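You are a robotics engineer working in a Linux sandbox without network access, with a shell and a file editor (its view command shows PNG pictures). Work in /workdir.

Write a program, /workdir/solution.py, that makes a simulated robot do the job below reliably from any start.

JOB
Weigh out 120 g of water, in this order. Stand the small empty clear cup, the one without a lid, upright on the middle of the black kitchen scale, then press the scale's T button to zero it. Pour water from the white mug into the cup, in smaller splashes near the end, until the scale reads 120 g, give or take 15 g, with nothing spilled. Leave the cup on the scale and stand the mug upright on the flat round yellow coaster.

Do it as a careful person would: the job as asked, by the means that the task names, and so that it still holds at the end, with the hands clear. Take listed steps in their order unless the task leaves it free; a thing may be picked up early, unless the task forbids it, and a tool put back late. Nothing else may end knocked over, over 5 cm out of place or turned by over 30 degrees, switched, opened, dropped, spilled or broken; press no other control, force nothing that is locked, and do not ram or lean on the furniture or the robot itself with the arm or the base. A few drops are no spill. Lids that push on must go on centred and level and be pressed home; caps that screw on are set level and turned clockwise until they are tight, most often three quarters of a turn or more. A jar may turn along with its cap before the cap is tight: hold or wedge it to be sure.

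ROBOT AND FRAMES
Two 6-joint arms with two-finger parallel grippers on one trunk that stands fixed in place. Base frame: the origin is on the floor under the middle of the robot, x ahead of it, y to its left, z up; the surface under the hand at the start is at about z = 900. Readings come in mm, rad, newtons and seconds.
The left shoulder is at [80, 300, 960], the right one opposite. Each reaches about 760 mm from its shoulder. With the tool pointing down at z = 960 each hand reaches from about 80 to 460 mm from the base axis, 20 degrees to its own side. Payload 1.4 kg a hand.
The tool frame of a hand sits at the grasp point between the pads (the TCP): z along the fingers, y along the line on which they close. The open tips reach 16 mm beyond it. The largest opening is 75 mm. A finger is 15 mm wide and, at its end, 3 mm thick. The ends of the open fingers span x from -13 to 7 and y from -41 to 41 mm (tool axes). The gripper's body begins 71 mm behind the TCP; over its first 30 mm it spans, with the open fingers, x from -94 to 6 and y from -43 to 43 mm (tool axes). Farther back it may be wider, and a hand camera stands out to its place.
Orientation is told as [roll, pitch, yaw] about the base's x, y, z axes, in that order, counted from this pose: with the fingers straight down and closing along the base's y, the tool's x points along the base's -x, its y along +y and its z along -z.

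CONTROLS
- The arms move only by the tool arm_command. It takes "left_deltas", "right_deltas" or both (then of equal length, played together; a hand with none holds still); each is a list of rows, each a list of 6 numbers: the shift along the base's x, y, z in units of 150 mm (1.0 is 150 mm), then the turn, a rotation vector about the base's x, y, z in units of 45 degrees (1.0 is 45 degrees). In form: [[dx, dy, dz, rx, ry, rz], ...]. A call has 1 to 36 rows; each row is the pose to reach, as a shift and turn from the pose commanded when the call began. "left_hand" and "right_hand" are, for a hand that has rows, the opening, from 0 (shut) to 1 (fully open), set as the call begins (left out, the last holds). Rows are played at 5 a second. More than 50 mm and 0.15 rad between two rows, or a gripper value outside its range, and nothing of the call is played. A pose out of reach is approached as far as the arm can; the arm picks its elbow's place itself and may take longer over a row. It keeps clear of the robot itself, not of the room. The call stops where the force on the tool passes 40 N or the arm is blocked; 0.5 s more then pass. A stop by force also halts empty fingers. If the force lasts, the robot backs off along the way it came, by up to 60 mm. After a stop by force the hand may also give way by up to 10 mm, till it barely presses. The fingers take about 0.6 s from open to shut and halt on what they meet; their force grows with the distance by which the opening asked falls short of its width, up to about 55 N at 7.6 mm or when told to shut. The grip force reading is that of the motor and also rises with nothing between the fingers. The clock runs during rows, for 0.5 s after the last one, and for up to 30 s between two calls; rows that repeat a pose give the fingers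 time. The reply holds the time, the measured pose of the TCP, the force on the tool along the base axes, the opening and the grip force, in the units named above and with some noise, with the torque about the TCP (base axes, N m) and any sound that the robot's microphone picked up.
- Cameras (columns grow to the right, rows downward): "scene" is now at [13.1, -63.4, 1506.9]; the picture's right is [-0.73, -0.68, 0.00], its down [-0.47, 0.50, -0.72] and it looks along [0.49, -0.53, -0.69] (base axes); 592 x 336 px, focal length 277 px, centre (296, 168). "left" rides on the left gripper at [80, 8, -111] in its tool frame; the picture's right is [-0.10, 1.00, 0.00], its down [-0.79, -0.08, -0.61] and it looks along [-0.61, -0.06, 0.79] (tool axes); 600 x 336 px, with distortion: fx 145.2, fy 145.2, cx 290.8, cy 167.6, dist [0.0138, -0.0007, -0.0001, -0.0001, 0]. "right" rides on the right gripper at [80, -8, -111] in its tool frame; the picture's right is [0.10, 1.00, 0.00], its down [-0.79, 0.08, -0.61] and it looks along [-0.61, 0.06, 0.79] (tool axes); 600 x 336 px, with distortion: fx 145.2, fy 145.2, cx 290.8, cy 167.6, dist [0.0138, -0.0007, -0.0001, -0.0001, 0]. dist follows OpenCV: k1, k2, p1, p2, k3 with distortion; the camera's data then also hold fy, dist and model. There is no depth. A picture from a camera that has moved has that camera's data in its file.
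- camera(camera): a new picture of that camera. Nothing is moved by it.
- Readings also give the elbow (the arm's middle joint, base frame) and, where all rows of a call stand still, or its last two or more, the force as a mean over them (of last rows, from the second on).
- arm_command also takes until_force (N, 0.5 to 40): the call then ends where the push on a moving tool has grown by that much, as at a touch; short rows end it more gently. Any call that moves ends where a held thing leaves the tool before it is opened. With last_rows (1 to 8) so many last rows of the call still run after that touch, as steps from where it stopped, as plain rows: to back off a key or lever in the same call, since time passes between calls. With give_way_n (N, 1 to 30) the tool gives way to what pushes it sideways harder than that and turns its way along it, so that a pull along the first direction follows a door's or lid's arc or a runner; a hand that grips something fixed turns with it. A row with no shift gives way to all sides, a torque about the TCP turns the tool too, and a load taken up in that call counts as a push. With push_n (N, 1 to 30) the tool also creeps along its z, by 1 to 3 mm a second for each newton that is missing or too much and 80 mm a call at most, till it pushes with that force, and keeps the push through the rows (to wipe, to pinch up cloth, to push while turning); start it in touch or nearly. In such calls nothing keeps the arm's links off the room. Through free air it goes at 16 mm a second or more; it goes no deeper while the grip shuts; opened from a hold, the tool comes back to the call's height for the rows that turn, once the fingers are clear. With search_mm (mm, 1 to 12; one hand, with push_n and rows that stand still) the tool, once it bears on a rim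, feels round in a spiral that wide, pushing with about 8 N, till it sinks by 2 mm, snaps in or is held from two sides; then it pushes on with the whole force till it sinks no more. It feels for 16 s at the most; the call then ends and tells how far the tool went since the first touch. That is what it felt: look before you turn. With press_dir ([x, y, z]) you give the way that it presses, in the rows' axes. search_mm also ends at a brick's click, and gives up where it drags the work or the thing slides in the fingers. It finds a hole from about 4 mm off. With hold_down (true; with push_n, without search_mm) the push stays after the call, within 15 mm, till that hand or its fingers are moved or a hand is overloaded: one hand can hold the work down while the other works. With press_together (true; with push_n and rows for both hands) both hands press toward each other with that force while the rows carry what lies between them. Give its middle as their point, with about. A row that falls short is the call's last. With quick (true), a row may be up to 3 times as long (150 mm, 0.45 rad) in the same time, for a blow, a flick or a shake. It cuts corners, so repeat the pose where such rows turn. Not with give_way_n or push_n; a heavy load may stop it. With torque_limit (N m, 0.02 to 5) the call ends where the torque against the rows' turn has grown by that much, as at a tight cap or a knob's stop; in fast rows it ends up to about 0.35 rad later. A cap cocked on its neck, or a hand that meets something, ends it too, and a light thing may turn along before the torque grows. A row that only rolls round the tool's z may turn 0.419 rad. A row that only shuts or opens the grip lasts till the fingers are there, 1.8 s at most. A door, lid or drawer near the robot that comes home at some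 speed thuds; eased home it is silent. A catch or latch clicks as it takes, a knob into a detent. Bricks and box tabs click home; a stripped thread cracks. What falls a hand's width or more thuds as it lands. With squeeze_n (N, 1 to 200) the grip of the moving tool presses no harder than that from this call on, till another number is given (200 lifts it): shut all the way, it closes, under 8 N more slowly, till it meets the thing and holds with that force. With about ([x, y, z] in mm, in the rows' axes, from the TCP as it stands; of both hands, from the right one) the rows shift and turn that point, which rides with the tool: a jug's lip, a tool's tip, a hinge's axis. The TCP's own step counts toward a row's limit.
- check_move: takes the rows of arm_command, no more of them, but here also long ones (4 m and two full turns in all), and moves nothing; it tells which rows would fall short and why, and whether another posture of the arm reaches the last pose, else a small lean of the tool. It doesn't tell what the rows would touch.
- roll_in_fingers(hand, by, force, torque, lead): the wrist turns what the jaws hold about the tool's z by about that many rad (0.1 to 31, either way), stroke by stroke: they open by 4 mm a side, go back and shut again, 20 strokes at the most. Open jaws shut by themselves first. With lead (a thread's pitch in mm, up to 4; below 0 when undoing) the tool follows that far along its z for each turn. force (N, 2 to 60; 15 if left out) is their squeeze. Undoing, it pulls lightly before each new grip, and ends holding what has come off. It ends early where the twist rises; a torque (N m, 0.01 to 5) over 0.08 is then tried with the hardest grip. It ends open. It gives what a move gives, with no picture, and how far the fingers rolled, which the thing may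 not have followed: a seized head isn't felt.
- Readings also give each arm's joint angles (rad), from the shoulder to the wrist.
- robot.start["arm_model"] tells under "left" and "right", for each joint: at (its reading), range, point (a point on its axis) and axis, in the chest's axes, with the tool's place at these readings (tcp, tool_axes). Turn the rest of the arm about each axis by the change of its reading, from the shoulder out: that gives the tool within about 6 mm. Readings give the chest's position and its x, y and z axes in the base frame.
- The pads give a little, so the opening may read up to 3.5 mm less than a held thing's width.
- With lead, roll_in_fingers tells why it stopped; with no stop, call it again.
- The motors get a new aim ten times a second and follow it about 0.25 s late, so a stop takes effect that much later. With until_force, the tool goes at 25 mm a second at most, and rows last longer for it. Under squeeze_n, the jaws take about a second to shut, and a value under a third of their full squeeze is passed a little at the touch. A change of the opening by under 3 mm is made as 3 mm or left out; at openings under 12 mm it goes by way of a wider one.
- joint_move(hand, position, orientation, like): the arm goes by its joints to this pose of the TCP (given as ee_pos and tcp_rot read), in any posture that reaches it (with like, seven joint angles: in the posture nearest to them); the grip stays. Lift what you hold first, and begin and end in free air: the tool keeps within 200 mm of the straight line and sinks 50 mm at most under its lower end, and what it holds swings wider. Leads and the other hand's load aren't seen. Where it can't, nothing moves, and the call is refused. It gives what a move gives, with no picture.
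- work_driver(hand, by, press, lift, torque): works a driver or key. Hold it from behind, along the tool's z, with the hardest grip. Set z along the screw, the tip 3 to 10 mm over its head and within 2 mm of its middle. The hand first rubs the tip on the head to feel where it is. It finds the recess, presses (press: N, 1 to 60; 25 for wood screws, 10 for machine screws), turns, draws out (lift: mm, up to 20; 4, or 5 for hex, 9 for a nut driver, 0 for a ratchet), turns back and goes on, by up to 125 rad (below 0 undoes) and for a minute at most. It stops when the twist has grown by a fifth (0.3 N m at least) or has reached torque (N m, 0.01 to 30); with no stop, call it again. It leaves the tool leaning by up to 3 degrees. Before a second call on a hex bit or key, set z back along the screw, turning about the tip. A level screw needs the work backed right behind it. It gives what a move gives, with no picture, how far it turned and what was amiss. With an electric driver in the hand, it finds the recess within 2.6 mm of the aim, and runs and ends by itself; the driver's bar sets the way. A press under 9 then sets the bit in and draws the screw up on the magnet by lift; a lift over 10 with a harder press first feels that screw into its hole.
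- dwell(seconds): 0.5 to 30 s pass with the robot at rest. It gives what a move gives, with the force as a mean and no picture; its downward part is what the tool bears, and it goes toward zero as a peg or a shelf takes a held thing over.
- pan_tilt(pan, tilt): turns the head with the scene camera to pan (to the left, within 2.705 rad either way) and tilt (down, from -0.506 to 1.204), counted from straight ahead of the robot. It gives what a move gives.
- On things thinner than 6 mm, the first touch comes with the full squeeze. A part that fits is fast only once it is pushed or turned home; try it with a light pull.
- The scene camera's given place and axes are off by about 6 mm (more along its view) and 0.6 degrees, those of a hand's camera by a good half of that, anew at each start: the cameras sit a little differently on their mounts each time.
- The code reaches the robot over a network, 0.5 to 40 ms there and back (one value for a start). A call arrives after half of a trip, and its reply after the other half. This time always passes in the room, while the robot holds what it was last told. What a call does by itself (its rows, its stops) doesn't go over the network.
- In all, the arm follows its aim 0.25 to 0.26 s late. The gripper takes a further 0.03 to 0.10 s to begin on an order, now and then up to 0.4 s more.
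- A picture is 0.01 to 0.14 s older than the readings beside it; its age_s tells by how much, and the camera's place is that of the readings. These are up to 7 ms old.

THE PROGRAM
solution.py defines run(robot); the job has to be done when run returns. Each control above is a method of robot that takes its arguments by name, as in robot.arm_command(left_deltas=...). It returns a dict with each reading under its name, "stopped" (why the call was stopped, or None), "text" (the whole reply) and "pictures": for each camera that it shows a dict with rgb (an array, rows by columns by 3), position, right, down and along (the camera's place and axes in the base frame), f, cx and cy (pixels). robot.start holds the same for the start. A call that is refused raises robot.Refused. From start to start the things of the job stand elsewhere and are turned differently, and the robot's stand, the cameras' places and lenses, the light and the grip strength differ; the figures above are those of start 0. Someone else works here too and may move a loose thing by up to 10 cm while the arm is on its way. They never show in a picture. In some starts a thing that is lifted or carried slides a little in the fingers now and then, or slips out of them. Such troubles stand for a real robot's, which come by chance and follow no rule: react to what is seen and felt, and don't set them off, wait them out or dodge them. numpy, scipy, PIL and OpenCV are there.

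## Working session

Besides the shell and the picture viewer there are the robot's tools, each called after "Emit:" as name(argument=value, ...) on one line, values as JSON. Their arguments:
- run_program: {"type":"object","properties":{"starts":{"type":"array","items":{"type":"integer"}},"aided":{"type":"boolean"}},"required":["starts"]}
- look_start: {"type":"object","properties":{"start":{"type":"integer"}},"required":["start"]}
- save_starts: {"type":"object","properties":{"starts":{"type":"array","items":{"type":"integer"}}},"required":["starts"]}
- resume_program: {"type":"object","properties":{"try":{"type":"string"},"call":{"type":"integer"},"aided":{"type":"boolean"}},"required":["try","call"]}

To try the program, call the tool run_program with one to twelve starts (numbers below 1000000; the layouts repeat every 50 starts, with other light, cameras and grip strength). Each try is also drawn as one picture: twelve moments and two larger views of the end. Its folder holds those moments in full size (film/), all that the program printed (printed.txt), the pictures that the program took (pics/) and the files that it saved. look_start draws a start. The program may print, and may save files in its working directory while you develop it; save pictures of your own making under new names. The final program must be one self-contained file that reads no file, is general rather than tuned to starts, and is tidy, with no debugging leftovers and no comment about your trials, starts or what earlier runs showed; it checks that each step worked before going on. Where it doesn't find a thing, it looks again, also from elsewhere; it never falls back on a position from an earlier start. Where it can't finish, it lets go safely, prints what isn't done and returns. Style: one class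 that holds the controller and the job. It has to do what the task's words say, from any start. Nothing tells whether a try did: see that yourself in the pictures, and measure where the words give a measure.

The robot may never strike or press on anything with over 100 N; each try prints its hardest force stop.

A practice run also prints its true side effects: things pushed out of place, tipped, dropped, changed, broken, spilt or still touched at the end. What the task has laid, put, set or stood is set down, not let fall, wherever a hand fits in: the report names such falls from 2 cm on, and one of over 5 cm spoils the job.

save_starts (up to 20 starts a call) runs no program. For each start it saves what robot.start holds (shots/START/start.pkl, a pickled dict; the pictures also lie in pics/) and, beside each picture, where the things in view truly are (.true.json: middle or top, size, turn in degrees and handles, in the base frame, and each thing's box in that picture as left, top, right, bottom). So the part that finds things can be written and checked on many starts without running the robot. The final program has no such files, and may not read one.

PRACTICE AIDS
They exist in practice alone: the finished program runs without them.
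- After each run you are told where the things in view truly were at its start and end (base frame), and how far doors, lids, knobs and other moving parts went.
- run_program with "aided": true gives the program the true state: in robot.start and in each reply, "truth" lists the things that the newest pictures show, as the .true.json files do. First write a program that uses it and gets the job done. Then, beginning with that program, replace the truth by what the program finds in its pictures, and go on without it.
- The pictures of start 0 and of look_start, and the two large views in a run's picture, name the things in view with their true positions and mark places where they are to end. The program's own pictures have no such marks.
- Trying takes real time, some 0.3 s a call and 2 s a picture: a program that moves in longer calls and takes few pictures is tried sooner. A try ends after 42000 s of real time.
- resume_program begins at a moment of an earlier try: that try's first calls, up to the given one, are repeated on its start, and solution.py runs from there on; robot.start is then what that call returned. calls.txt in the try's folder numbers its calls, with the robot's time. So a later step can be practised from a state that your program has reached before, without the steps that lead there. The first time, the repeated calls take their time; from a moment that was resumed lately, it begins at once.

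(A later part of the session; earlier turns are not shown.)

```bash
cd /workdir && cat dev/p3.py
```

```text
    # ------------------------------------------------------------ picking and placing

    def headings(self, hand, place):
        return bearing(place - shoulder(hand)) + np.arange(-72, 73, 4)

    def visit_trouble(self, hand, tools, gap, **options):
        """The trouble of coming to tool poses, working there and lifting off."""
        return np.max([self.trouble(hand, backed(tools, back, up), gap, **options)
                       for back, up in ((0, 0), (0, 18), (55, 25))], 0)

    def pick(self, name, hand, aim, stages, gap, width, squeeze):
        """Close in on a thing by stages (back, up), looking at each, and grip it; aim gives the pose to grip in."""
        for index, stage in enumerate(stages):
            pose = backed(aim(), *stage)
            if index:
                arrived = self.move(hand, pose, pace=0.6) and self.settle(hand, pose, 3)
            else:
                arrived = self.travel(hand, pose, squeeze_n=200, **{hand + "_hand": gap / OPEN})
            seen = arrived and self.look("scene", hand)[name]
            if not seen or self.trouble(hand, aim(), gap, touching=name) > 12:
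                self.move(hand, backed(self.tool(hand), 30, 30))
                return False
        self.settle(hand, backed(aim(), *stages[-1]))
        if self.move(hand, aim(), pace=0.3) and self.settle(hand, aim(), 2):
            self.grip(hand, 0, squeeze, rows=7)
            if abs(self.gap(hand) - width) < 4 + width / 30:
                self.picked_at[name] = self.pose(name)
                self.reset(name, self.pose(name), [0.06, 0.03, 0.05, 1.5, 2.5, 1.5], hand)
                return True
            self.grip(hand, gap, rows=4)
        self.move(hand, backed(self.tool(hand), *stages[-1]), backed(self.tool(hand), *stages[0]), pace=0.5)
        return False

    def holds(self, name):
        """Whether a thing is still in the fingers. If it is not, the hand opens and draws away."""
        hand = self.holder[name]
        if self.gap(hand) > (45 if name == "cup" else 1):
            return True
        self.let_go(name)
        return False

    def tool_for(self, name, pose):
        return pose @ inv(self.things[name])

    def lift(self, name):
        """Take up a gripped thing's weight and raise it to the height for carrying. False if it is lost."""
        hand = self.holder[name]
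        if name == "mug":
            self.exert(hand, self.mug_weight())
            self.loosen(hand + " joints", JOINT_SAG)
        self.move(hand, backed(self.tool(hand), 0, CARRY_HEIGHT), pace=0.3)
        return self.review(name) is not None

    def mug_weight(self, poured=0):
        return (MUG_GRAMS + self.in_mug - poured) * 0.0098 * UP

    def review(self, name):
        """Look how a held thing sits, for it may have slid. Gives what look gives, or None if it is gone."""
        hand = self.holder[name]
        if not self.holds(name):
            return None
        self.loosen(name, [0.01, 0.06, 0.01, 3, 0.3, 3])
        if not self.track(self.snap(hand), name):
            self.loosen(name, [0.03, 0.25, 0.03, 8, 1, 8])
        return self.look(hand, "scene", OTHER[hand])

    def set_down(self, name, spot, support=None, gap=OPEN):
        """Stand a held thing at a pose, which is told in the axes of its support if it has one.

        One that has tipped too far in the fingers for the hand to right it lands on its far edge and is eased flat.
        """
        hand, radius, leans = self.holder[name], SIZE[name][0], np.arange(0, 45, 3)

        def tool_at(height, lean):
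            stand = self.pose(support) @ spot if support else spot
            return self.tool_for(name, stand @ shift(radius, 0, height) @ spin(y=lean) @ shift(-radius))

        def least_lean():
            centres, radii = arm_balls(hand, tool_at(0, leans), gap)
            return leans[((centres[..., 2] - radii).min(1) > TABLE + 4).argmax()]

        for _ in range(5):
            self.travel(hand, tool_at(HOVER_HEIGHT, least_lean()), pace=0.45)
            seen = self.review(name)
            if seen is None:
                return False
            lean = least_lean()
            if seen.get(support) is False:
                self.travel(hand, self.tool_for(name, shift(z=CARRY_HEIGHT) @ self.picked_at[name]), pace=0.45)
                self.survey(support)
            elif norm(place_of(self.tool(hand) - tool_at(HOVER_HEIGHT, lean))) < 18:
                self.settle(hand, tool_at(10, lean), 2)
                self.move(hand, tool_at(0, lean), pace=0.15)
                self.settle(hand, tool_at(0, lean), 4)
                self.exert(hand, 0 * UP)
                if lean > 5:
                    self.grip(hand, 0, squeeze=3)
                    self.move(hand, frame(tool_at(0, lean)[:3, :3], place_of(tool_at(-6, 0))), pace=0.1)
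                self.let_go(name, gap)
                return True
        raise RuntimeError(f"cannot set the {name} down")

    def let_go(self, name, gap=OPEN, way_out=(55, 25)):
        hand, pose = self.holder[name], self.pose(name)
        floor = TABLE
        for support, top in (("scale", PAN[2]), ("coaster", COASTER_HEIGHT)):
            if distance_to(support, self.pose(support), vector(*pose[:2, 3], [TABLE + 1]))[0] == 0:
                floor = TABLE + top
        self.play(hand, [self.drive[hand].goal] * 5, 0 * UP, squeeze_n=200, **{hand + "_hand": gap / OPEN})
        self.reset(name, upright((*pose[:2, 3], floor), bearing(pose[:3, 0])), [0, 0, 0.08, 5, 5, 0])
        self.loosen(hand + " joints", JOINT_SAG * (name == "mug"))
        self.move(hand, backed(self.tool(hand), *way_out), pace=0.4)
        self.move(hand, backed(self.tool(hand), 25, 35))

    def stands_on(self, name, support, middle, within):
        offset = place_of(inv(self.pose(support)) @ self.pose(name)) - middle
        return name not in self.holder and norm(offset[:2]) < within

    # ------------------------------------------------------------ the cup and the T button

    def plan_cup(self):
        """The hand, its grip on the cup, and the cup's pose on the scale when the tool heads along its x."""
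        cup, scale, plans = place_of(self.pose("cup")), self.pose("scale"), []
        pan = apply(scale, PAN[None])[0]
        for hand, (pitch, height), short in product(SIDE, ((52, 48), (57, 48), (63, 56), (69, 64), (74, 72)), (0, 8, 16)):
            grip = shift(z=height) @ pitched(pitch)
            picks = upright(cup, self.headings(hand, cup)) @ grip
            spots = upright(pan - short * unit((pan - shoulder(hand)) * [1, 1, 0]), self.headings(hand, pan))
            askew = np.linspace(-1.5, 1.5, len(picks)) ** 2
            there = self.visit_trouble(hand, picks, OPEN, touching="cup") + askew
            here = self.visit_trouble(hand, spots @ grip, OPEN, carrying="cup") + askew
            plans.append((there.min() + here.min() + short / 4 + pitch / 30, hand,
                          shift(*-cup) @ picks[there.argmin()], inv(scale) @ spots[here.argmin()]))
        return min(plans, key=lambda plan: plan[0])[1:]

    def stand_cup(self):
        for _ in range(6):
            if self.stands_on("cup", "scale", PAN, 24):
                return
            hand, grip, spot = self.plan_cup()
            self.things["cup"] = upright(place_of(self.pose("cup")), bearing(grip[:3, 2]))
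            self.reset("cup", self.pose("cup"), [0, 0, 0, 6, 6, 0])
            self.look("scene")
            if (self.pick("cup", hand, lambda: shift(*place_of(self.pose("cup"))) @ grip,
                          ((90, 110), (62, 30)), OPEN, 2 * CUP_RADIUS - 3, 8) and self.lift("cup")):
                self.set_down("cup", spot, "scale")
            self.park(hand)
            self.survey("scale", "cup")
        raise RuntimeError("cannot get the cup onto the scale")

    def plan_press(self):
        """The hand, and its pose in the scale's axes with the shut fingertips on the T button."""
        scale, plans = self.pose("scale"), []
        button = apply(scale, BUTTON[None])[0]
        for hand in SIDE:
            heading, pitch = combinations(self.headings(hand, button)[9:-9], np.arange(20, 53, 4))
            tools = upright(button, heading) @ pitched(pitch) @ shift(-4, 0, -16)
            cost = (self.visit_trouble(hand, tools, 0, touching="scale") + pitch / 20
                    + ((heading - heading.mean()) / 30) ** 2)
            plans.append((cost.min(), hand, inv(scale) @ tools[cost.argmin()]))
        return min(plans, key=lambda plan: plan[0])[1:]

    def tare(self):
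        for force, onward in ((7, 0), (12, 0), (12, -5), (12, 5), (20, 0), (30, 0)):
            hand, press = self.plan_press()
            press = backed(press, -onward, 0)
            self.travel(hand, backed(self.pose("scale") @ press, 20, 50), squeeze_n=200, **{hand + "_hand": 0.0})
            for height in (18, 5):
                seen = self.look("scene", hand)["scale"]
                if not seen:
                    break
                self.settle(hand, shift(z=height) @ self.pose("scale") @ press, 2)
            if seen:
                touch = self.pose("scale") @ press
                down = backed(touch, 0, -3)
                self.move(hand, down, pace=0.2)
                self.exert(hand, force * unit(0.2 * down[:3, 2] - UP))
                self.exert(hand, 0 * UP)
                self.move(hand, backed(touch, 0, 15), backed(touch, 15, 70))
                self.wait(2.5)
                if 0 in (self.shown(hand), self.shown("scene")):
                    return self.park(hand)
            self.park(hand)
            self.survey("scale", "cup")
            if seen and self.shown("scene") == 0:
                return
            self.stand_cup()
        raise RuntimeError("the scale does not show 0 g")

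    # ------------------------------------------------------------ the mug

    def plan_pour(self, hand, grip):
        """The trouble of pouring with this grip on the mug, and the best heading for it."""
        cup = place_of(self.pose("cup"))
        headings = self.headings(hand, cup)
        cost = np.max([self.trouble(hand, pouring(cup, headings, -SIDE[hand], tilt) @ grip, 12, carrying="mug")
                       for tilt in (45, 72)], 0) + np.linspace(-2, 2, len(headings)) ** 2
        return cost.min(), headings[cost.argmin()]

    def plan_coaster(self, hand, grip):
        """The trouble of setting the mug on the coaster with this grip, and its best pose in the coaster's axes."""
        coaster = self.pose("coaster")
        middle = place_of(coaster) + COASTER_HEIGHT * UP
        heading, short = combinations(self.headings(hand, middle), (0, 5, 10))
        spots = upright(middle - short[:, None] * unit((middle - shoulder(hand)) * [1, 1, 0]), heading)
        cost = (self.visit_trouble(hand, spots @ grip, 45, carrying="mug") + short / 4
                + ((heading - heading.mean()) / 50) ** 2)
        return cost.min(), inv(coaster) @ spots[cost.argmin()]

    def plan_handle(self):
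        """The nearer hand, and its grip on the handle that suits the pouring and the coaster best."""
        middle = place_of(self.pose("mug") + self.pose("coaster")) / 2
        hand = min(SIDE, key=lambda hand: norm(middle - shoulder(hand)))
        plans = []
        for pitch, raised in ((60, 0), (65, 3), (70, 8), (74, 12)):
            grip = shift(*HANDLE + raised * UP) @ pitched(pitch)
            cost = self.plan_pour(hand, grip)[0] + self.plan_coaster(hand, grip)[0] + pitch / 20
            plans.append((cost + self.handle_trouble(hand, grip, YAWS, 99).min(), grip))
        return hand, min(plans, key=lambda plan: plan[0])[1]

    def handle_trouble(self, hand, grip, yaws, cap=5):
        """The trouble of taking the handle, were the mug turned to these yaws where it stands."""
        place = place_of(self.pose("mug"))
        askew = wrap(yaws - bearing(place - shoulder(hand)))
        cost = self.visit_trouble(hand, upright(place, yaws) @ grip, 50, carrying="mug")
        return np.minimum(cost, cap) + (askew / 50) ** 2

    def turn_mug(self, hand, handle_grip):
        """Pinch the mug's rim at one side and turn it where it stands, to bring the handle within reach."""
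        mug, plans = self.pose("mug"), []
        place, yaw = place_of(mug), bearing(mug[:3, 0])
        headings = self.headings(hand, place)
        turns = headings[None] - headings[:, None]
        after = np.interp((yaw + turns) % 360, YAWS, self.handle_trouble(hand, handle_grip, YAWS))
        for side, pitch in product((1, -1), (25, 35, 45, 52)):
            grips = upright(0 * UP, headings) @ shift(0, side * (MUG_BORE + 1), MUG_HEIGHT - 16) @ pitched(pitch)
            grips = grips @ shift(z=-12)
            cost = np.max([self.trouble(hand, shift(*place + up * UP) @ grips, 30, carrying="mug") for up in (0, 35)], 0)
            on_handle = np.maximum(60 - abs(wrap(headings + side * 90 - yaw - 180)), 0) / 5
            total = (cost + on_handle)[:, None] + cost + after + pitch / 40
            first, last = np.unravel_index(total.argmin(), total.shape)
            plans.append((total.min(), grips[first], turns[first, last]))
        _, grip, angle = min(plans, key=lambda plan: plan[0])
        if (self.pick("mug", hand, lambda: shift(*place_of(self.pose("mug"))) @ grip, ((45, 75), (4, 34)), 30, 5.2, 40)
                and self.review("mug")):
            axis = place_of(self.pose("mug"))
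            self.move(hand, *upright(axis + 6 * UP, np.linspace(0, angle, 12)) @ shift(*-axis) @ self.tool(hand), pace=0.45)
            self.let_go("mug", 26, (3, 38))

    def take_mug(self):
        """Get hold of the mug's handle."""
        for _ in range(8):
            self.survey(*SHAPES)
            self.find_handle(self.snap("scene"))
            if self.in_mug is None:
                drop = water_line(self.prepare(self.snap("scene"), "mug"), self.pose("mug"))
                self.in_mug = water_under(0, -drop) if drop else None
            hand, grip = self.plan_handle()
            costs = self.handle_trouble(hand, grip, bearing(self.pose("mug")[:3, 0]) + YAWS)
            if costs[0] > costs.min() + 2:
                self.turn_mug(hand, grip)
            elif self.pick("mug", hand, lambda: self.pose("mug") @ grip, ((75, 105), (42, 22)), 50, 10.5, 200):
                return hand
            self.park(hand)
        raise RuntimeError("cannot get hold of the mug")

    def watch(self, hand, others):
        """Bring a hand's camera to where it sees the display, the cup and the lip, clear of the other tool's poses."""
        lens = self.snap(hand)
        lens.pose = inv(self.read(hand)) @ lens.told
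        lens.depth = cv2.erode(depth_map(lens, hand_bodies(0)), np.ones((17, 17), np.uint8), borderValue=0)
        scale = self.pose("scale")
        x, y, z, heading, pitch, roll = self.random.uniform((-260, -260, 100, -70, 5, -45),
                                                            (-40, 260, 230, 70, 60, 45), (30000, 6)).T
        eyes = apply(scale, vector(x, y, z))
        tools = (upright(eyes, heading + bearing(eyes - shoulder(hand))) @ pitched(pitch) @ spin(z=roll)
                 @ shift(*-place_of(lens.pose)))
        targets = np.vstack([apply(scale, DISPLAY + box((-12, 12), (-31, 31), (0,))),
                             place_of(self.pose("cup")) + box((-35, 35), (0,), (0, 85)),
                             place_of(self.pose("cup")) + box((-45, 45), (-45, 45), (165,))])
        local = apply(inv(tools), targets)
        pixels = project(lens, local)
        area = abs(np.linalg.det(pixels[:, 1:3] - pixels[:, :1]))
        slant = unit(eyes - targets[:4].mean(0))[:, 2]
        cost = (~in_sight(lens, local) @ np.r_[[10] * 4, [0.8] * 8] + np.maximum(34 - np.sqrt(area), 0) / 2.5
                + 10 * np.maximum(0.6 - slant, 0) + 3 * (norm(place_of(tools - self.tool(hand)), axis=1) < 50))
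        few = np.argsort(cost + 2 * posture(hand, tools).strain ** 2)[:4000]
        cost = cost[few] + self.trouble(hand, tools[few], 40, other=others) + self.trouble(
            hand, backed(tools[few], -15, -20), 40, other=others[-1:])
        self.travel(hand, tools[few[cost.argmin()]], within=8, squeeze_n=200, **{hand + "_hand": 0.0})
        self.look(hand)

    def read_weight(self, watcher, others):
        for _ in range(3):
            grams = self.weigh(watcher)
            if grams is not None:
                return grams
            self.watch(watcher, others)
        raise RuntimeError("cannot read the scale")

    def outflow(self, held, tilts):
        """The grams that leave a mug holding so much while it goes through tilts, a row each."""
        left = np.array(held, float)
        for before, after in zip(tilts, tilts[1:]):
            for part_way in (0.125, 0.375, 0.625, 0.875):
                tilt = before + part_way * (after - before)
                head = np.maximum(left - water_under(tilt), 0) / (water_under(tilt, 4) - water_under(tilt)) * 4
                left = left - 0.05 * WEIR * head ** 2
        return held - left

    def plan_splash(self, grams):
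        """Tilts, a row each, that pour so much in one brisk splash, since a slow trickle runs down the wall."""
        brim, rows = brim_tilt(self.in_mug), max(1, round(grams / 5))
        peaks = brim + np.arange(1, 25, 0.1)
        start = np.minimum(peaks, brim + 6)
        tilts = np.array([0 * peaks + brim - 4, 0.3 * start + 0.7 * (brim - 4), *np.linspace(start, peaks, rows + 1),
                          peaks - 7, 0 * peaks + brim_tilt(self.in_mug - grams) - 5])
        return tilts[:, abs(self.outflow(self.in_mug, tilts) - grams).argmin()]

    def pour(self):
        """Pour until the scale shows the weight, taking the mug anew whenever something has come out of place."""
        for _ in range(4):
            self.stand_cup()
            hand = self.take_mug()
            if self.pour_with(hand):
                return
            if "mug" in self.holder:
                self.set_down("mug", self.picked_at["mug"], gap=50)
            for hand in SIDE:
                self.park(hand)
            self.survey(*SHAPES)
        raise RuntimeError("cannot pour enough water")

    def pour_with(self, hand):
        """Bring the gripped mug to the cup, pour in ever smaller splashes and right it. True if that was enough."""
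        watcher, tilt = OTHER[hand], 0
        heading = self.plan_pour(hand, inv(self.things["mug"]))[1]
        self.in_mug = self.in_mug or water_under(0, -25)

        def tool_at(tilt, away=0.0):
            return self.tool_for("mug", pouring(place_of(self.pose("cup")), heading, -SIDE[hand], tilt, away))

        def in_order():
            seen = self.review("mug")
            return (seen and seen["mug"] and seen["cup"] and self.stands_on("cup", "scale", PAN, 30)
                    and self.trouble(hand, tool_at(np.array([45, 72])), 12, carrying="mug").max() < 8)

        others = np.array([self.tool(hand), tool_at(0, 1), tool_at(45), tool_at(72)])
        self.watch(watcher, others)
        grams = self.read_weight(watcher, others)
        if not (self.lift("mug") and self.travel(hand, tool_at(0, 1), pace=0.4) and in_order()):
            return False
        tilt = brim_tilt(self.in_mug) - 12
        self.move(hand, *tool_at(np.linspace(0, tilt, 6), np.linspace(1, 0.2, 6)), pace=0.5)
        self.settle(hand, tool_at(tilt, 0.2), 3)
        for _ in range(12):
            if grams >= TARGET - 7 or not (in_order() and self.settle(hand, tool_at(tilt))):
                break
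            tilts = self.plan_splash(max(0.65 * (TARGET - grams), min(TARGET - grams, 14)))
            self.splash(hand, tool_at, tilts)
            tilt, before = tilts[-1], grams
            self.wait(1.0)
            grams = self.read_weight(watcher, others)
            amounts = self.in_mug + np.arange(-40, 60)
            miss = abs(self.outflow(amounts, tilts) - (grams - before)) + 0.02 * abs(amounts - self.in_mug)
            self.in_mug = amounts[miss.argmin()] - (grams - before)
        if "mug" in self.holder:
            self.move(hand, *tool_at(np.linspace(tilt, 0, 6), np.linspace(0, 1, 6)), pace=0.5)
        return self.read_weight(watcher, others) > TARGET - TOLERANCE + 3

    def splash(self, hand, tool_at, tilts):
        self.move(hand, tool_at(tilts[0]), pace=0.3)
        self.play(hand, [self.as_read(hand, tool) for tool in tool_at(tilts[1:])],
                  self.mug_weight(self.outflow(self.in_mug, tilts)))

    def stand_mug(self):
        for _ in range(4):
            hand = self.holder.get("mug") or self.take_mug()
            if self.pose("mug")[2, 3] > TABLE + 20 or self.lift("mug"):
                self.set_down("mug", self.plan_coaster(hand, inv(self.things["mug"]))[1], "coaster", 50)
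            self.park(hand)
            self.park(OTHER[hand])
            self.survey("mug")
            if self.stands_on("mug", "coaster", 0, 18):
                return
        raise RuntimeError("cannot get the mug onto the coaster")

    def run(self):
        self.get_ready()
        self.stand_cup()
        self.tare()
        self.pour()
        self.stand_mug()


def run(robot):
    WaterWeigher(robot).run()
```

```bash
cd /workdir && cat dev/p1.py
```

```text
"""Weigh out 120 g of water: cup onto the scale, tare, pour from the mug, mug onto the coaster.

Lengths are in mm and poses are 4 x 4 matrices in the base frame. The arms read their own poses
only roughly, so one Kalman filter tracks the joint errors, the camera mounts and the things
together. It is fed by fitting the things' outlines to the pictures.
"""
from itertools import product
from types import SimpleNamespace

import cv2
import numpy as np
from scipy.spatial.transform import Rotation

TARGET, TOLERANCE = 120, 15
TABLE = 900.0
UP = np.array([0.0, 0.0, 1.0])
DOWN = np.diag([-1.0, 1.0, -1.0])
SIDE = {"left": 1, "right": -1}
OTHER = {"left": "right", "right": "left"}
inv, norm = np.linalg.inv, np.linalg.norm


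# ---------------------------------------------------------------- geometry

def unit(v):
    return v / (norm(v, axis=-1, keepdims=True) + 1e-12)


def dot(a, b):
    return (a * b).sum(-1)


def vector(x, y, z):
    return np.stack(np.broadcast_arrays(x, y, z), -1).astype(float)


def turn(rotvec):
    rotvec = np.asarray(rotvec, float)
    return Rotation.from_rotvec(rotvec.reshape(-1, 3)).as_matrix().reshape(rotvec.shape + (3,))


def frame(axes, place=(0, 0, 0)):
    pose = np.zeros(np.broadcast_shapes(axes.shape[:-2], np.shape(place)[:-1]) + (4, 4))
    pose[..., :3, :3], pose[..., :3, 3], pose[..., 3, 3] = axes, place, 1
    return pose


def shift(x=0, y=0, z=0):
    return frame(np.eye(3), vector(x, y, z))


def spin(x=0, y=0, z=0):
    """The pose turned by a rotation vector in degrees."""
    return frame(turn(np.radians(vector(x, y, z))))


def upright(place, yaw=0):
    return frame(turn(np.radians(vector(0, 0, yaw))), place)


def pitched(pitch):
    """Tool axes with the fingers raised from straight down toward x by so many degrees."""
    return spin(y=-np.asarray(pitch)) @ frame(DOWN)


def place_of(pose):
    return pose[..., :3, 3]


def bearing(v):
    return np.degrees(np.arctan2(v[..., 1], v[..., 0]))


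def wrap(degrees):
    return (degrees + 180) % 360 - 180


def apply(pose, points):
    return points @ np.swapaxes(pose[..., :3, :3], -1, -2) + pose[..., None, :3, 3]


def backed(tool, back, up):
    """A tool pose drawn back level and raised."""
    return frame(tool[..., :3, :3], place_of(tool) - back * unit(tool[..., :3, 2] * [1, 1, 0]) + up * UP)


def between(a, b):
    """The shift and the rotation vector, in base axes, that lead from one pose to another."""
    return b[:3, 3] - a[:3, 3], Rotation.from_matrix(b[:3, :3] @ a[:3, :3].T).as_rotvec()


def stride(a, b, length, angle):
    """How many steps of at most this length and angle lie between two poses."""
    step, rotvec = between(a, b)
    return max(norm(step) / length, norm(rotvec) / angle)


def blend(a, b, parts):
    step, rotvec = between(a, b)
    parts = np.asarray(parts)[..., None]
    return frame(turn(parts * rotvec) @ a[:3, :3], a[:3, 3] + parts * step)


def screw(twist):
    """The motion of a small twist (rotation vector, then velocity)."""
    return frame(turn(twist[..., :3]), (turn(twist[..., :3] / 2) @ twist[..., 3:, None])[..., 0])


def adjoint(pose):
    """Carries twists from a pose's own axes to those of its parent."""
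    axes = pose[:3, :3]
    return np.block([[axes, np.zeros((3, 3))], [np.cross(pose[:3, 3], axes.T).T, axes]])


def combinations(*choices):
    """One array for each list of choices, together running through all combinations."""
    return [grid.ravel() for grid in np.meshgrid(*choices, indexing="ij")]


def ring(radius, z, count=48):
    angle = np.arange(count) * 2 * np.pi / count
    return vector(radius * np.cos(angle), radius * np.sin(angle), z)


def box(xs, ys, zs):
    return np.array(list(product(xs, ys, zs)), float)


def resample(points, step):
    length = np.r_[0, np.cumsum(norm(np.diff(points, axis=0), axis=1))]
    marks = np.arange(step / 2, length[-1], step)
    return np.stack([np.interp(marks, length, column) for column in points.T], -1)


def plate(half_x, half_y, corner, z):
    """The edge of a rectangle with round corners."""
    arc = apply(spin(z=3.75), ring(corner, z))
    edge = arc + np.sign(arc) * [half_x - corner, half_y - corner, 0]
    return resample(np.vstack([edge, edge[:1]]), min(corner, 5))


# ---------------------------------------------------------------- the things
# Each has its origin under its middle. The scale's display and the mug's handle lie toward -x.

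CUP_RADIUS, CUP_HEIGHT = 35.0, 85.0
MUG_RADIUS, MUG_BORE, MUG_HEIGHT, MUG_DEPTH = 41.0, 38.0, 110.0, 105.0
MUG_GRAMS = 95.0
HANDLE = np.array([-73.5, 0.0, 63.0])
COASTER_RADIUS, COASTER_HEIGHT = 56.0, 4.0
SIZE = {"cup": (CUP_RADIUS, CUP_HEIGHT), "mug": (MUG_RADIUS, MUG_HEIGHT), "coaster": (COASTER_RADIUS, COASTER_HEIGHT)}
PAN = np.array([18.0, 0.0, 18.0])
BUTTON = np.array([-86.0, -55.0, 21.0])
DISPLAY, DISPLAY_HALF = np.array([-86.4, 0.0, 18.0]), (12.4, 30.9)


def part(cue, *points, tube=0.0, above=-1.0):
    """A convex body, or a tube along a curve, whose edges above some height stand out in the named cue."""
    return SimpleNamespace(cue=cue, points=np.vstack(points), tube=tube, above=above)


HANDLE_CURVE = resample(vector([-44, -60, -69, -73.5, -73.5, -69, -60, -44], 0,
                               [93, 93, 88, 78, 46, 36, 31, 31]), 5)
SHAPES = {
    "scale": [part("dark", plate(110, 85, 21, 18), plate(110, 85, 21, 0), above=17.5),
              part("light", plate(*DISPLAY_HALF, 1, 0) + DISPLAY)],
    "coaster": [part("yellow", ring(COASTER_RADIUS, 0), ring(COASTER_RADIUS, COASTER_HEIGHT))],
    "mug": [part("white", ring(MUG_RADIUS, 3), ring(MUG_RADIUS, MUG_HEIGHT)),
            part("ridge", ring(MUG_RADIUS - 1.5, MUG_HEIGHT, 30), tube=1.5),
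            part("white", HANDLE_CURVE, tube=5.5)],
    "cup": [part("clear", ring(27.5, 0), ring(CUP_RADIUS, CUP_HEIGHT))],
}


def distance_to(name, pose, points):
    """How far points lie outside a thing."""
    x, y, z = np.moveaxis(apply(inv(pose), points), -1, 0)
    if name == "scale":
        return norm(np.maximum(vector(abs(x) - 110, abs(y) - 85, z - BUTTON[2]), 0), axis=-1)
    radius, height = SIZE[name]
    body = np.hypot(np.maximum(np.hypot(x, y) - radius, 0), np.maximum(abs(z - height / 2) - height / 2, 0))
    if name == "mug":
        return np.minimum(body, norm(np.maximum(vector(abs(x + 60) - 20, abs(y) - 6, abs(z - 62) - 37), 0), axis=-1))
    return body


# ---------------------------------------------------------------- the arms

UPPER_ARM, FOREARM, WRIST_LINK = 264.0, 252.2, 74.0
WRIST = np.array([-44.0, 0.0, -166.3])
STIFFNESS = np.array([80e3, 80e3, 80e3, 11e3, 11e3, 11e3])  # N mm a radian
FRICTION = np.array([0.004, 0.008, 0.007, 0.007, 0.004, 0.004])  # radians by which the joints trail their commands


def shoulder(hand):
    return np.array([60.0, 300.0 * SIDE[hand], 960.0])


def posture(hand, tool):
    """The joints' places and axes for tool poses, and the strain: 0 at ease, 1 at a limit of the arm."""
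    along, wrist = tool[..., :3, 2], apply(tool, WRIST[None])[..., 0, :]
    out = unit((wrist - shoulder(hand)) * [1, 1, 0])
    across = np.cross(UP, out)
    link = unit(along - dot(along, across)[..., None] * across)
    root, bend = shoulder(hand) + 20 * out, wrist - WRIST_LINK * link
    span = norm(bend - root, axis=-1)
    spread = np.arccos(np.clip((UPPER_ARM ** 2 + span ** 2 - FOREARM ** 2) / (2 * UPPER_ARM * span), -1, 1))
    lean = np.arctan2(dot(bend - root, out), (bend - root)[..., 2]) - spread
    elbow = root + UPPER_ARM * (np.sin(lean)[..., None] * out + np.cos(lean)[..., None] * UP)
    forearm, swivel = unit(bend - elbow), np.cross(across, link)
    flex = np.arctan2(dot(np.cross(forearm, link), across), dot(forearm, link)) - 0.24
    sway = np.arcsin(np.clip(dot(along, across), -1, 1))
    roll = np.arctan2(dot(np.cross(swivel, tool[..., :3, 0]), along), dot(swivel, tool[..., :3, 0]))
    strain = np.max([(span - 465) / 49, (230 - span) / 100, (abs(lean - 0.26) - 1.45) / 0.3,
                     (abs(flex) - 1.2) / 0.3, (abs(sway) - 0.85) / 0.45, (abs(roll) - 1.7) / 0.3,
                     (130 - dot(wrist - shoulder(hand), out)) / 90, 0 * span], axis=0)
    angles = np.stack([np.arctan2(out[..., 1], out[..., 0]), lean,
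                       np.arccos(np.clip(dot(forearm, elbow - root) / UPPER_ARM, -1, 1)), flex, -sway, roll], -1)
    return SimpleNamespace(strain=strain, angles=angles, places=[shoulder(hand), root, elbow, bend, wrist, wrist],
                           axes=[UP, across, across, across, swivel, along])


def joint_twists(hand, tool):
    arm = posture(hand, tool)
    return np.hstack([arm.axes, np.cross(arm.places, arm.axes)])


def bent(hand, tool, angles):
    """The motion of a tool when the arm's joints turn by small angles."""
    return np.linalg.multi_dot(list(screw(joint_twists(hand, tool) * angles[:, None])))


def finger(gap, side):
    return np.array([(6, 0, 15), (-6, 0, 15), (6, 4, 13), (-6, 4, 13), (6, 20, -48), (6, 0, -60),
                     (-94, 0, -66), (-94, 20, -66), (6, 22, -72)]) * [1, side, 1] + [0, side * gap / 2, 0]


def finger_backs(gap):
    """The outer edges of the fingers as a hand's own camera sees them."""
    back = np.array([(5, 1.5, 14.5), (5, 3, 12), (5, 17, -40), (5, 8, -40), (-2.7, 0, 11.4)]) + [0, gap / 2, 0]
    return [part("black", back * [1, side, 1], above=-38) for side in (1, -1)]


def hand_bodies(gap):
    """Convex bodies, in tool axes, that make up a gripper."""
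    return [finger(gap, 1), finger(gap, -1), box((-94, 6), (-45, 45), (-71, -101)),
            np.vstack([ring(33, z, 12) for z in (-101, -130, -160, -195)]) + [WRIST[0], 0, 0]]


def arm_balls(hand, tool, gap):
    """Centres and radii of balls that stand for an arm. The first four are the fingers."""
    half = gap / 2
    balls = np.array([(-2, half, 7, 9), (-2, -half, 7, 9), (-20, half + 4, -30, 22), (-20, -half - 4, -30, 22),
                      (-16, 30, -80, 26), (-16, -30, -80, 26), (-72, 30, -80, 26), (-72, -30, -80, 26),
                      (-44, 0, -125, 38), (30, 0, -125, 18), (84, 8 * SIDE[hand], -117, 21), (*WRIST, 48)])
    _, root, elbow, bend, _, _ = posture(hand, tool).places
    limb = np.stack([bend, (2 * bend + elbow) / 3, (bend + 2 * elbow) / 3, elbow, (elbow + root) / 2], -2)
    return np.concatenate([apply(tool, balls[:, :3]), limb], -2), np.r_[balls[:, 3], [52] * 5]


# ---------------------------------------------------------------- pictures

FIT_NOISE = np.diag([0.006] * 3 + [0.9] * 3) ** 2


def make_view(picture):
    """A picture with its lens and its cues, each scaled so that a clear edge is a step of about 1."""
    red, green, blue = picture["rgb"].astype(np.float32).transpose(2, 0, 1)
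    grey = (red + green + blue) / 3
    cues = {"dark": (0.6 * blue - red) / 40, "black": -red / 30, "light": grey / 50, "ridge": blue / 14,
            "yellow": (np.minimum(red, green) - 0.55 * np.maximum(red, green) - 0.45 * blue) / 20,
            "white": (np.minimum(red, blue) - 0.3 * np.maximum(red, green)) / 20,
            "clear": -abs(np.log(blue + 40) - 1.8 * np.log(red + 40) + 4.15) / 0.085}
    axes = Rotation.from_matrix(np.array([picture[k] for k in ("right", "down", "along")]).T).as_matrix()
    return SimpleNamespace(cues=cues, blurred={}, grey=grey, colours=(red, green, blue),
                           told=frame(axes, picture["position"]),
                           focal=np.array([picture["f"], picture.get("fy", picture["f"])]),
                           centre=np.array([picture["cx"], picture["cy"]]) - 0.5,
                           distortion=picture.get("dist", (0, 0))[:2])


def project(view, points):
    local = (points - view.pose[:3, 3]) @ view.pose[:3, :3]
    flat = local[..., :2] / np.maximum(local[..., 2:], 1e-3)
    square = np.minimum(dot(flat, flat), 9)[..., None]
    flat = flat * (1 + square * (view.distortion[0] + square * view.distortion[1]))
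    return np.clip(flat * view.focal + view.centre, -9999, 9999)


def sample(image, pixels):
    """Values between the pixels; NaN outside the picture."""
    grid = pixels.reshape(-1, pixels.shape[-2], 2).astype(np.float32)
    return cv2.remap(image, grid, None, cv2.INTER_LINEAR, borderValue=np.nan).reshape(pixels.shape[:-1])


def silhouette(view, points):
    """Indices of the points that bound a convex body in a picture."""
    ahead = np.flatnonzero((points - view.pose[:3, 3]) @ view.pose[:3, 2] > 8)
    if len(ahead) < 3:
        return ahead[:0]
    return ahead[cv2.convexHull(project(view, points[ahead]).astype(np.float32), returnPoints=False)[:, 0]]


def depth_map(view, bodies):
    """For each pixel, how far off the nearest of these convex bodies is."""
    depth = np.full(view.grey.shape, 9999, np.float32)
    ranges = [norm(body.mean(0) - place_of(view.pose)) for body in bodies]
    for index in np.argsort(ranges)[::-1]:
        edge = bodies[index][silhouette(view, bodies[index])]
        if len(edge):
            cv2.fillConvexPoly(depth, np.int32(project(view, edge).round()), float(ranges[index]))
    return cv2.erode(depth, np.ones((5, 5), np.uint8), borderValue=0)


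def in_sight(view, points):
    return sample(view.depth, project(view, points)) > norm(points - place_of(view.pose), axis=-1)


def meets_mug(points, ways):
    """Whether rays from points run into the mug's body, all in its axes."""
    rays = points[..., None, :] + np.arange(3, 130, 3)[:, None] * unit(ways)[..., None, :]
    return ((norm(rays[..., :2], axis=-1) < MUG_RADIUS) & (abs(2 * rays[..., 2] - MUG_HEIGHT) < MUG_HEIGHT)).any(-1)


def outline(view, pose, shape):
    """The visible edges of a shape: for each part, points in the shape's axes and their normals in the picture."""
    eye, edges = place_of(inv(pose) @ view.pose), []
    for piece in shape:
        if piece.tube:
            out = unit(np.cross(np.gradient(piece.points, axis=0), piece.points - eye)) * piece.tube
            core = np.vstack([piece.points] * 2)
            points = core + np.vstack([out, -out])
            normals = unit(project(view, apply(pose, points)) - project(view, apply(pose, core)))
            free = ~meets_mug(core, eye - core)
        else:
            corners = piece.points[silhouette(view, apply(pose, piece.points))]
            fine = resample(np.vstack([corners, corners[:1]]), 1.0) if len(corners) else corners
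            picks = np.flatnonzero(fine[:, 2] > piece.above)[::int(np.clip(len(fine) // 50, 3, 7))]
            if len(picks) < 5:
                continue
            way = unit(np.gradient(project(view, apply(pose, fine)), axis=0))[picks]
            points, normals = fine[picks], way[:, ::-1] * [1, -1]
            free = np.ones(len(points), bool)
        seen = free & in_sight(view, apply(pose, points))
        if seen.any():
            edges.append(SimpleNamespace(part=piece, points=points[seen], normals=normals[seen], share=seen.mean()))
    return edges


def support(view, poses, edges, reach):
    """For each pose, how well the picture bears the edges out, from 1 down; reach is the blur in pixels."""
    steps = []
    for edge in edges:
        key = (edge.part.cue, reach)
        if key not in view.blurred:
            view.blurred[key] = cv2.GaussianBlur(view.cues[edge.part.cue], (0, 0), 0.5 * reach)
        pixels = project(view, apply(poses, edge.points))
        inner, outer = (sample(view.blurred[key], pixels + way * reach * edge.normals) for way in (-1, 1))
        steps.append(np.nan_to_num(inner - outer))
    steps = np.concatenate(steps, -1)
    return np.maximum(steps / np.hypot(steps, 0.8), -0.3).mean(-1)


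def edge_offsets(view, pose, edge, reach):
    """How far along its normal each point's edge lies in the picture, and how strong it is."""
    marks = np.arange(-reach - 1.5, reach + 1.6, 0.5)
    pixels = project(view, apply(pose, edge.points))[:, None] + marks[:, None] * edge.normals[:, None]
    along = (edge.normals[:, ::-1] * [1, -1])[:, None]
    profile = np.mean([sample(view.cues[edge.part.cue], pixels + k * along) for k in (-1, 0, 1)], 0)
    steps, marks = np.nan_to_num(profile[:, :-4] - profile[:, 4:]), marks[2:-2]
    if edge.part.cue == "white":
        steps = np.maximum(steps, -0.6 * steps)
    best = 1 + np.argmax((steps * (1 - 0.3 * (marks / reach) ** 2))[:, 1:-1], 1)
    before, peak, after = (steps[np.arange(len(best)), best + k] for k in (-1, 0, 1))
    return marks[best] + 0.25 * np.clip((after - before) / np.maximum(2 * peak - before - after, 1e-3), -2, 2), peak


def edge_motion(view, pose, edges, modes):
    """How many pixels each point moves along its normal for each column of twists."""
    points, normals = np.vstack([e.points for e in edges]), np.vstack([e.normals for e in edges])
    moved = project(view, apply(pose @ screw(0.01 * modes.T), points)) - project(view, apply(pose, points))
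    return 100 * dot(moved, normals).T


def fit_outline(view, pose, shape, doubt, random):
    """Fit a shape to a picture, given the covariance of its twist; None if too little of it shows.

    Gives the twist, the information that the picture holds on it, and the share of the outline that was met.
    """
    edges = outline(view, pose, shape)
    if not edges or edges[0].part is not shape[0] or edges[0].share < 0.2:
        return None
    modes = np.linalg.cholesky(doubt + FIT_NOISE)
    best, cloud = np.zeros(6), 1.3 * np.eye(6)
    motion = edge_motion(view, pose, edges, modes)
    for count in (1500, 500, 400, 300, 300, 300, 300):
        spread = np.median(norm(motion @ cloud, axis=1))
        if spread < 0.9:
            break
        trials = np.vstack([best, best + random.standard_normal((count, 6)) @ cloud.T])
        reach = int(np.clip(round(spread / 2.5), 1, 5))
        merit = 60 * support(view, pose @ screw(trials @ modes.T), edges, reach) - 0.5 * dot(trials, trials)
        elite = trials[np.argsort(-merit)[:20]]
        best = elite[0]
        cloud = np.linalg.cholesky(0.6 * (elite - best).T @ (elite - best) / 20 + 0.03 * cloud @ cloud.T)
        edges = outline(view, pose @ screw(modes @ best), shape) or edges
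    for reach in (3.5, 2.5, 2.0):
        now = pose @ screw(modes @ best)
        edges = outline(view, now, shape)
        if not edges or edges[0].part is not shape[0]:
            return None
        offsets, strength = np.hstack([edge_offsets(view, now, edge, reach) for edge in edges])
        motion, step = edge_motion(view, now, edges, modes), np.zeros(6)
        slack = np.hypot(0.6, 0.6 * view.focal[0] / norm(
            apply(now, np.vstack([e.points for e in edges])) - place_of(view.pose), axis=1))
        for _ in range(4):
            miss = (offsets - motion @ step) / slack
            weights = np.clip(strength - 0.25, 0, 0.75) / (1 + (2 * miss / reach) ** 2) ** 2 / (4 * slack ** 2)
            gain = motion.T * weights @ motion
            step = np.linalg.solve(gain + np.eye(6), motion.T @ (weights * offsets) - best)
        best = best + step
    met = (strength > 0.45) & (abs(miss) < 1.5)
    return SimpleNamespace(twist=modes @ best, information=inv(modes).T @ gain @ inv(modes), surprise=best @ best,
                           met=met[:len(edges[0].points)].mean(), share=edges[0].share, edges=edges, hits=met)


def search_table(view, shape, middle, extent, yaws):
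    """Likely upright poses of a shape around a place, the best first."""
    pixel = norm(middle - place_of(view.pose)) / view.focal[0]
    reach = int(np.clip(round(5 / pixel), 2, 5))
    near = np.arange(-40, 40, 8 if len(yaws) > 1 else 5)
    offsets = vector(*combinations(near, near), 0)
    tiles = np.arange(-(extent // 80), extent // 80 + 1) * 80
    found = []
    for x, y, yaw in product(tiles, tiles, yaws):
        centre = middle + [x, y, 0]
        if min(norm(centre - shoulder(hand)) for hand in SIDE) > 880:
            continue
        edges = outline(view, upright(centre, yaw), shape)
        if edges and edges[0].share > 0.3:
            poses = upright(centre + offsets, yaw)
            merit = support(view, poses, edges, reach) * min(1, 0.4 + edges[0].share)
            found.append((merit.max(), poses[merit.argmax()]))
    return sorted(found, key=lambda entry: -entry[0])


# The display's characters as strokes, x to the right and y up, in hundredths of the type size.
GLYPHS = {
    "0": [(28, 64, 17, 60, 12, 50, 11, 34, 12, 19, 17, 9, 28, 4, 38, 9, 43, 19, 45, 34, 43, 50, 38, 60, 28, 64)],
    "1": [(10, 53, 28, 64, 30, 64, 30, 5), (11, 5, 48, 5)],
    "2": [(11, 53, 17, 61, 28, 64, 39, 61, 44, 50, 40, 39, 17, 19, 9, 5, 47, 5)],
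    "3": [(11, 54, 17, 62, 28, 64, 39, 61, 43, 51, 38, 40, 24, 35, 39, 31, 45, 20, 40, 8, 28, 4, 16, 7, 10, 16)],
    "4": [(39, 5, 39, 64, 34, 64, 7, 22, 7, 19, 50, 19)],
    "5": [(44, 64, 14, 64, 12, 35, 29, 41, 41, 36, 46, 23, 41, 9, 28, 4, 16, 7, 10, 15)],
    "6": [(43, 57, 38, 62, 29, 64, 17, 59, 11, 44, 11, 26, 16, 10, 28, 4, 40, 9, 45, 22, 41, 35, 30, 39, 20, 36, 12, 28)],
    "7": [(9, 63, 45, 63, 45, 59, 30, 34, 24, 18, 22, 5)],
    "8": [(28, 36, 16, 41, 12, 51, 17, 61, 28, 65, 39, 61, 44, 51, 40, 41, 28, 36, 15, 31, 10, 20, 15, 8, 28, 4,
           41, 8, 46, 20, 41, 31, 28, 36)],
    "9": [(12, 12, 17, 7, 26, 4, 38, 9, 44, 25, 44, 43, 39, 59, 27, 64, 15, 60, 10, 47, 14, 34, 25, 29, 35, 32, 43, 41)],
    "g": [(47, 48, 47, 2, 42, -12, 31, -16, 20, -14, 14, -8),
          (46, 36, 38, 46, 27, 48, 16, 43, 11, 27, 15, 11, 26, 6, 38, 9, 46, 18)],
    "-": [(9, 26, 24, 26)],
    " ": [],
}
ADVANCE = {" ": 27.8, "-": 33.3, "g": 61.1}
READINGS = np.arange(-40, 300)


def draw_reading(grams):
    """The ink of the display for a weight, at 2 pixels a mm."""
    strokes, pen = [], 0
    for character in f"{grams} g":
        strokes += [np.reshape(stroke, (-1, 2)) + [pen, 0] for stroke in GLYPHS[character]]
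        pen += ADVANCE.get(character, 55.6)
    size = min(1.76, 450 / pen)
    ink = np.zeros((200, 496), np.float32)
    cv2.polylines(ink, [np.int32((stroke - [pen / 2 - 1, 24]) * [size, -size] + [248, 100]) for stroke in strokes],
                  False, 1, round(11 * size))
    return cv2.resize(ink, (124, 50), interpolation=cv2.INTER_AREA)


def read_display(view, scale, inks):
    """The weight shown and how sure that is: its match to the picture, and its lead over any far other weight."""
    across, down = np.meshgrid((np.arange(124) - 61.5) / 2, (np.arange(50) - 24.5) / 2)
    points = apply(scale, vector(-down, -across, 0) + DISPLAY)
    if not in_sight(view, points)[4:-4, 4:-4].all():
        return None
    face = np.nan_to_num(sample(view.grey, project(view, points)))
    paper = cv2.GaussianBlur(cv2.dilate(face, np.ones((31, 15), np.uint8)), (0, 0), 6)
    dark = 1 - face / np.maximum(paper, 1)
    match = np.array([cv2.matchTemplate(dark[2:-2, 2:-2], ink[4:-4, 5:-5], cv2.TM_CCOEFF_NORMED).max() for ink in inks])
    grams = READINGS[match.argmax()]
    return SimpleNamespace(grams=int(grams), match=match.max(), lead=match.max() - match[abs(READINGS - grams) > 9].max())


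def edge_colours(view, pose, edge):
    """The median colours just inside and just outside the lower part of an outline."""
    low = edge.points[:, 2] <= np.median(edge.points[:, 2]) + 1
    pixels = project(view, apply(pose, edge.points[low]))
    return [np.array([np.median(np.nan_to_num(sample(colour, pixels + way * edge.normals[low]))) + 1
                      for colour in view.colours]) for way in (-3.5, 4.5)]


def handle_evidence(view, mug, yaws):
    """How strongly a picture shows the handle, as a white ridge, for each of these yaws of the mug."""
    cue, eye = view.cues["white"], place_of(view.pose)
    core = apply(upright(place_of(mug), yaws), HANDLE_CURVE)
    out = 11 * unit(np.cross(np.gradient(core, axis=1), core - eye))
    middle, one, other = (sample(cue, project(view, core + k * out)) for k in (0, 1, -1))
    white = np.median(np.nan_to_num(sample(cue, project(view, apply(mug, ring(25, 60))))))
    behind = meets_mug(core - place_of(mug), eye - core)
    body = depth_map(view, [apply(mug, SHAPES["mug"][0].points)])
    before = sample(body, project(view, core)) < 9000
    votes = np.tanh(np.where(before, np.clip(middle - np.maximum(one, other), 0, 2) / 2 - 0.1,
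                             np.minimum((2 * middle - one - other) / 4 - 0.2, middle - 0.4 * white)))
    return np.nansum(votes * (in_sight(view, core) & ~behind), 1)


def water_line(view, mug):
    """How far under the rim the dark line of the water lies on the mug's far wall; None if it does not show."""
    eye, drops, darkness = place_of(inv(mug) @ view.pose), np.arange(14, 75, 0.5), []
    for drop in drops:
        line = ring(MUG_BORE, MUG_HEIGHT - drop, 120)
        at_rim = line + (eye - line) * drop / (eye[2] - line[0, 2])
        line = apply(mug, line[norm(at_rim[:, :2], axis=1) < MUG_BORE - 7])
        if len(line) < 8 or not in_sight(view, line).all():
            break
        under, on, over = (sample(view.grey, project(view, line + k * UP)).mean() for k in (-5, 0, 5))
        darkness.append(0.4 * under + 0.6 * over - on)
    return drops[np.argmax(darkness)] if darkness and max(darkness) > 4 else None


# ---------------------------------------------------------------- water

def water_under(tilt, head=0.0):
    """The grams of water in the tilted mug when it stands so many mm over the lip."""
    across = (np.arange(100) + 0.5) / 50 * MUG_BORE
    slope = np.radians(np.asarray(tilt, float))[..., None]
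    depth = MUG_DEPTH + np.asarray(head)[..., None] / np.cos(slope) - across * np.tan(slope)
    return np.maximum(depth, 0) @ np.sqrt(across * (2 * MUG_BORE - across)) * MUG_BORE / 25000


def brim_tilt(grams):
    """The tilt at which so much water reaches the lip."""
    tilts = np.arange(88.0, 0, -0.5)
    return np.interp(grams, water_under(tilts), tilts)


def pouring(cup, heading, side, tilt, away=0.0):
    """The mug tilted sideways with its lip over the cup's middle, or up to all the way beside it as away nears 1."""
    slope = np.radians(np.maximum(tilt, 45))
    height = CUP_HEIGHT + CUP_RADIUS / np.tan(slope) + (7 + 3 * away + 20 * away * (1 - away)) / np.sin(slope)
    return (upright(cup, heading) @ shift(0, -side * 70 * away, height) @ spin(x=-side * np.asarray(tilt))
            @ shift(0, -side * MUG_RADIUS, -MUG_HEIGHT))
```

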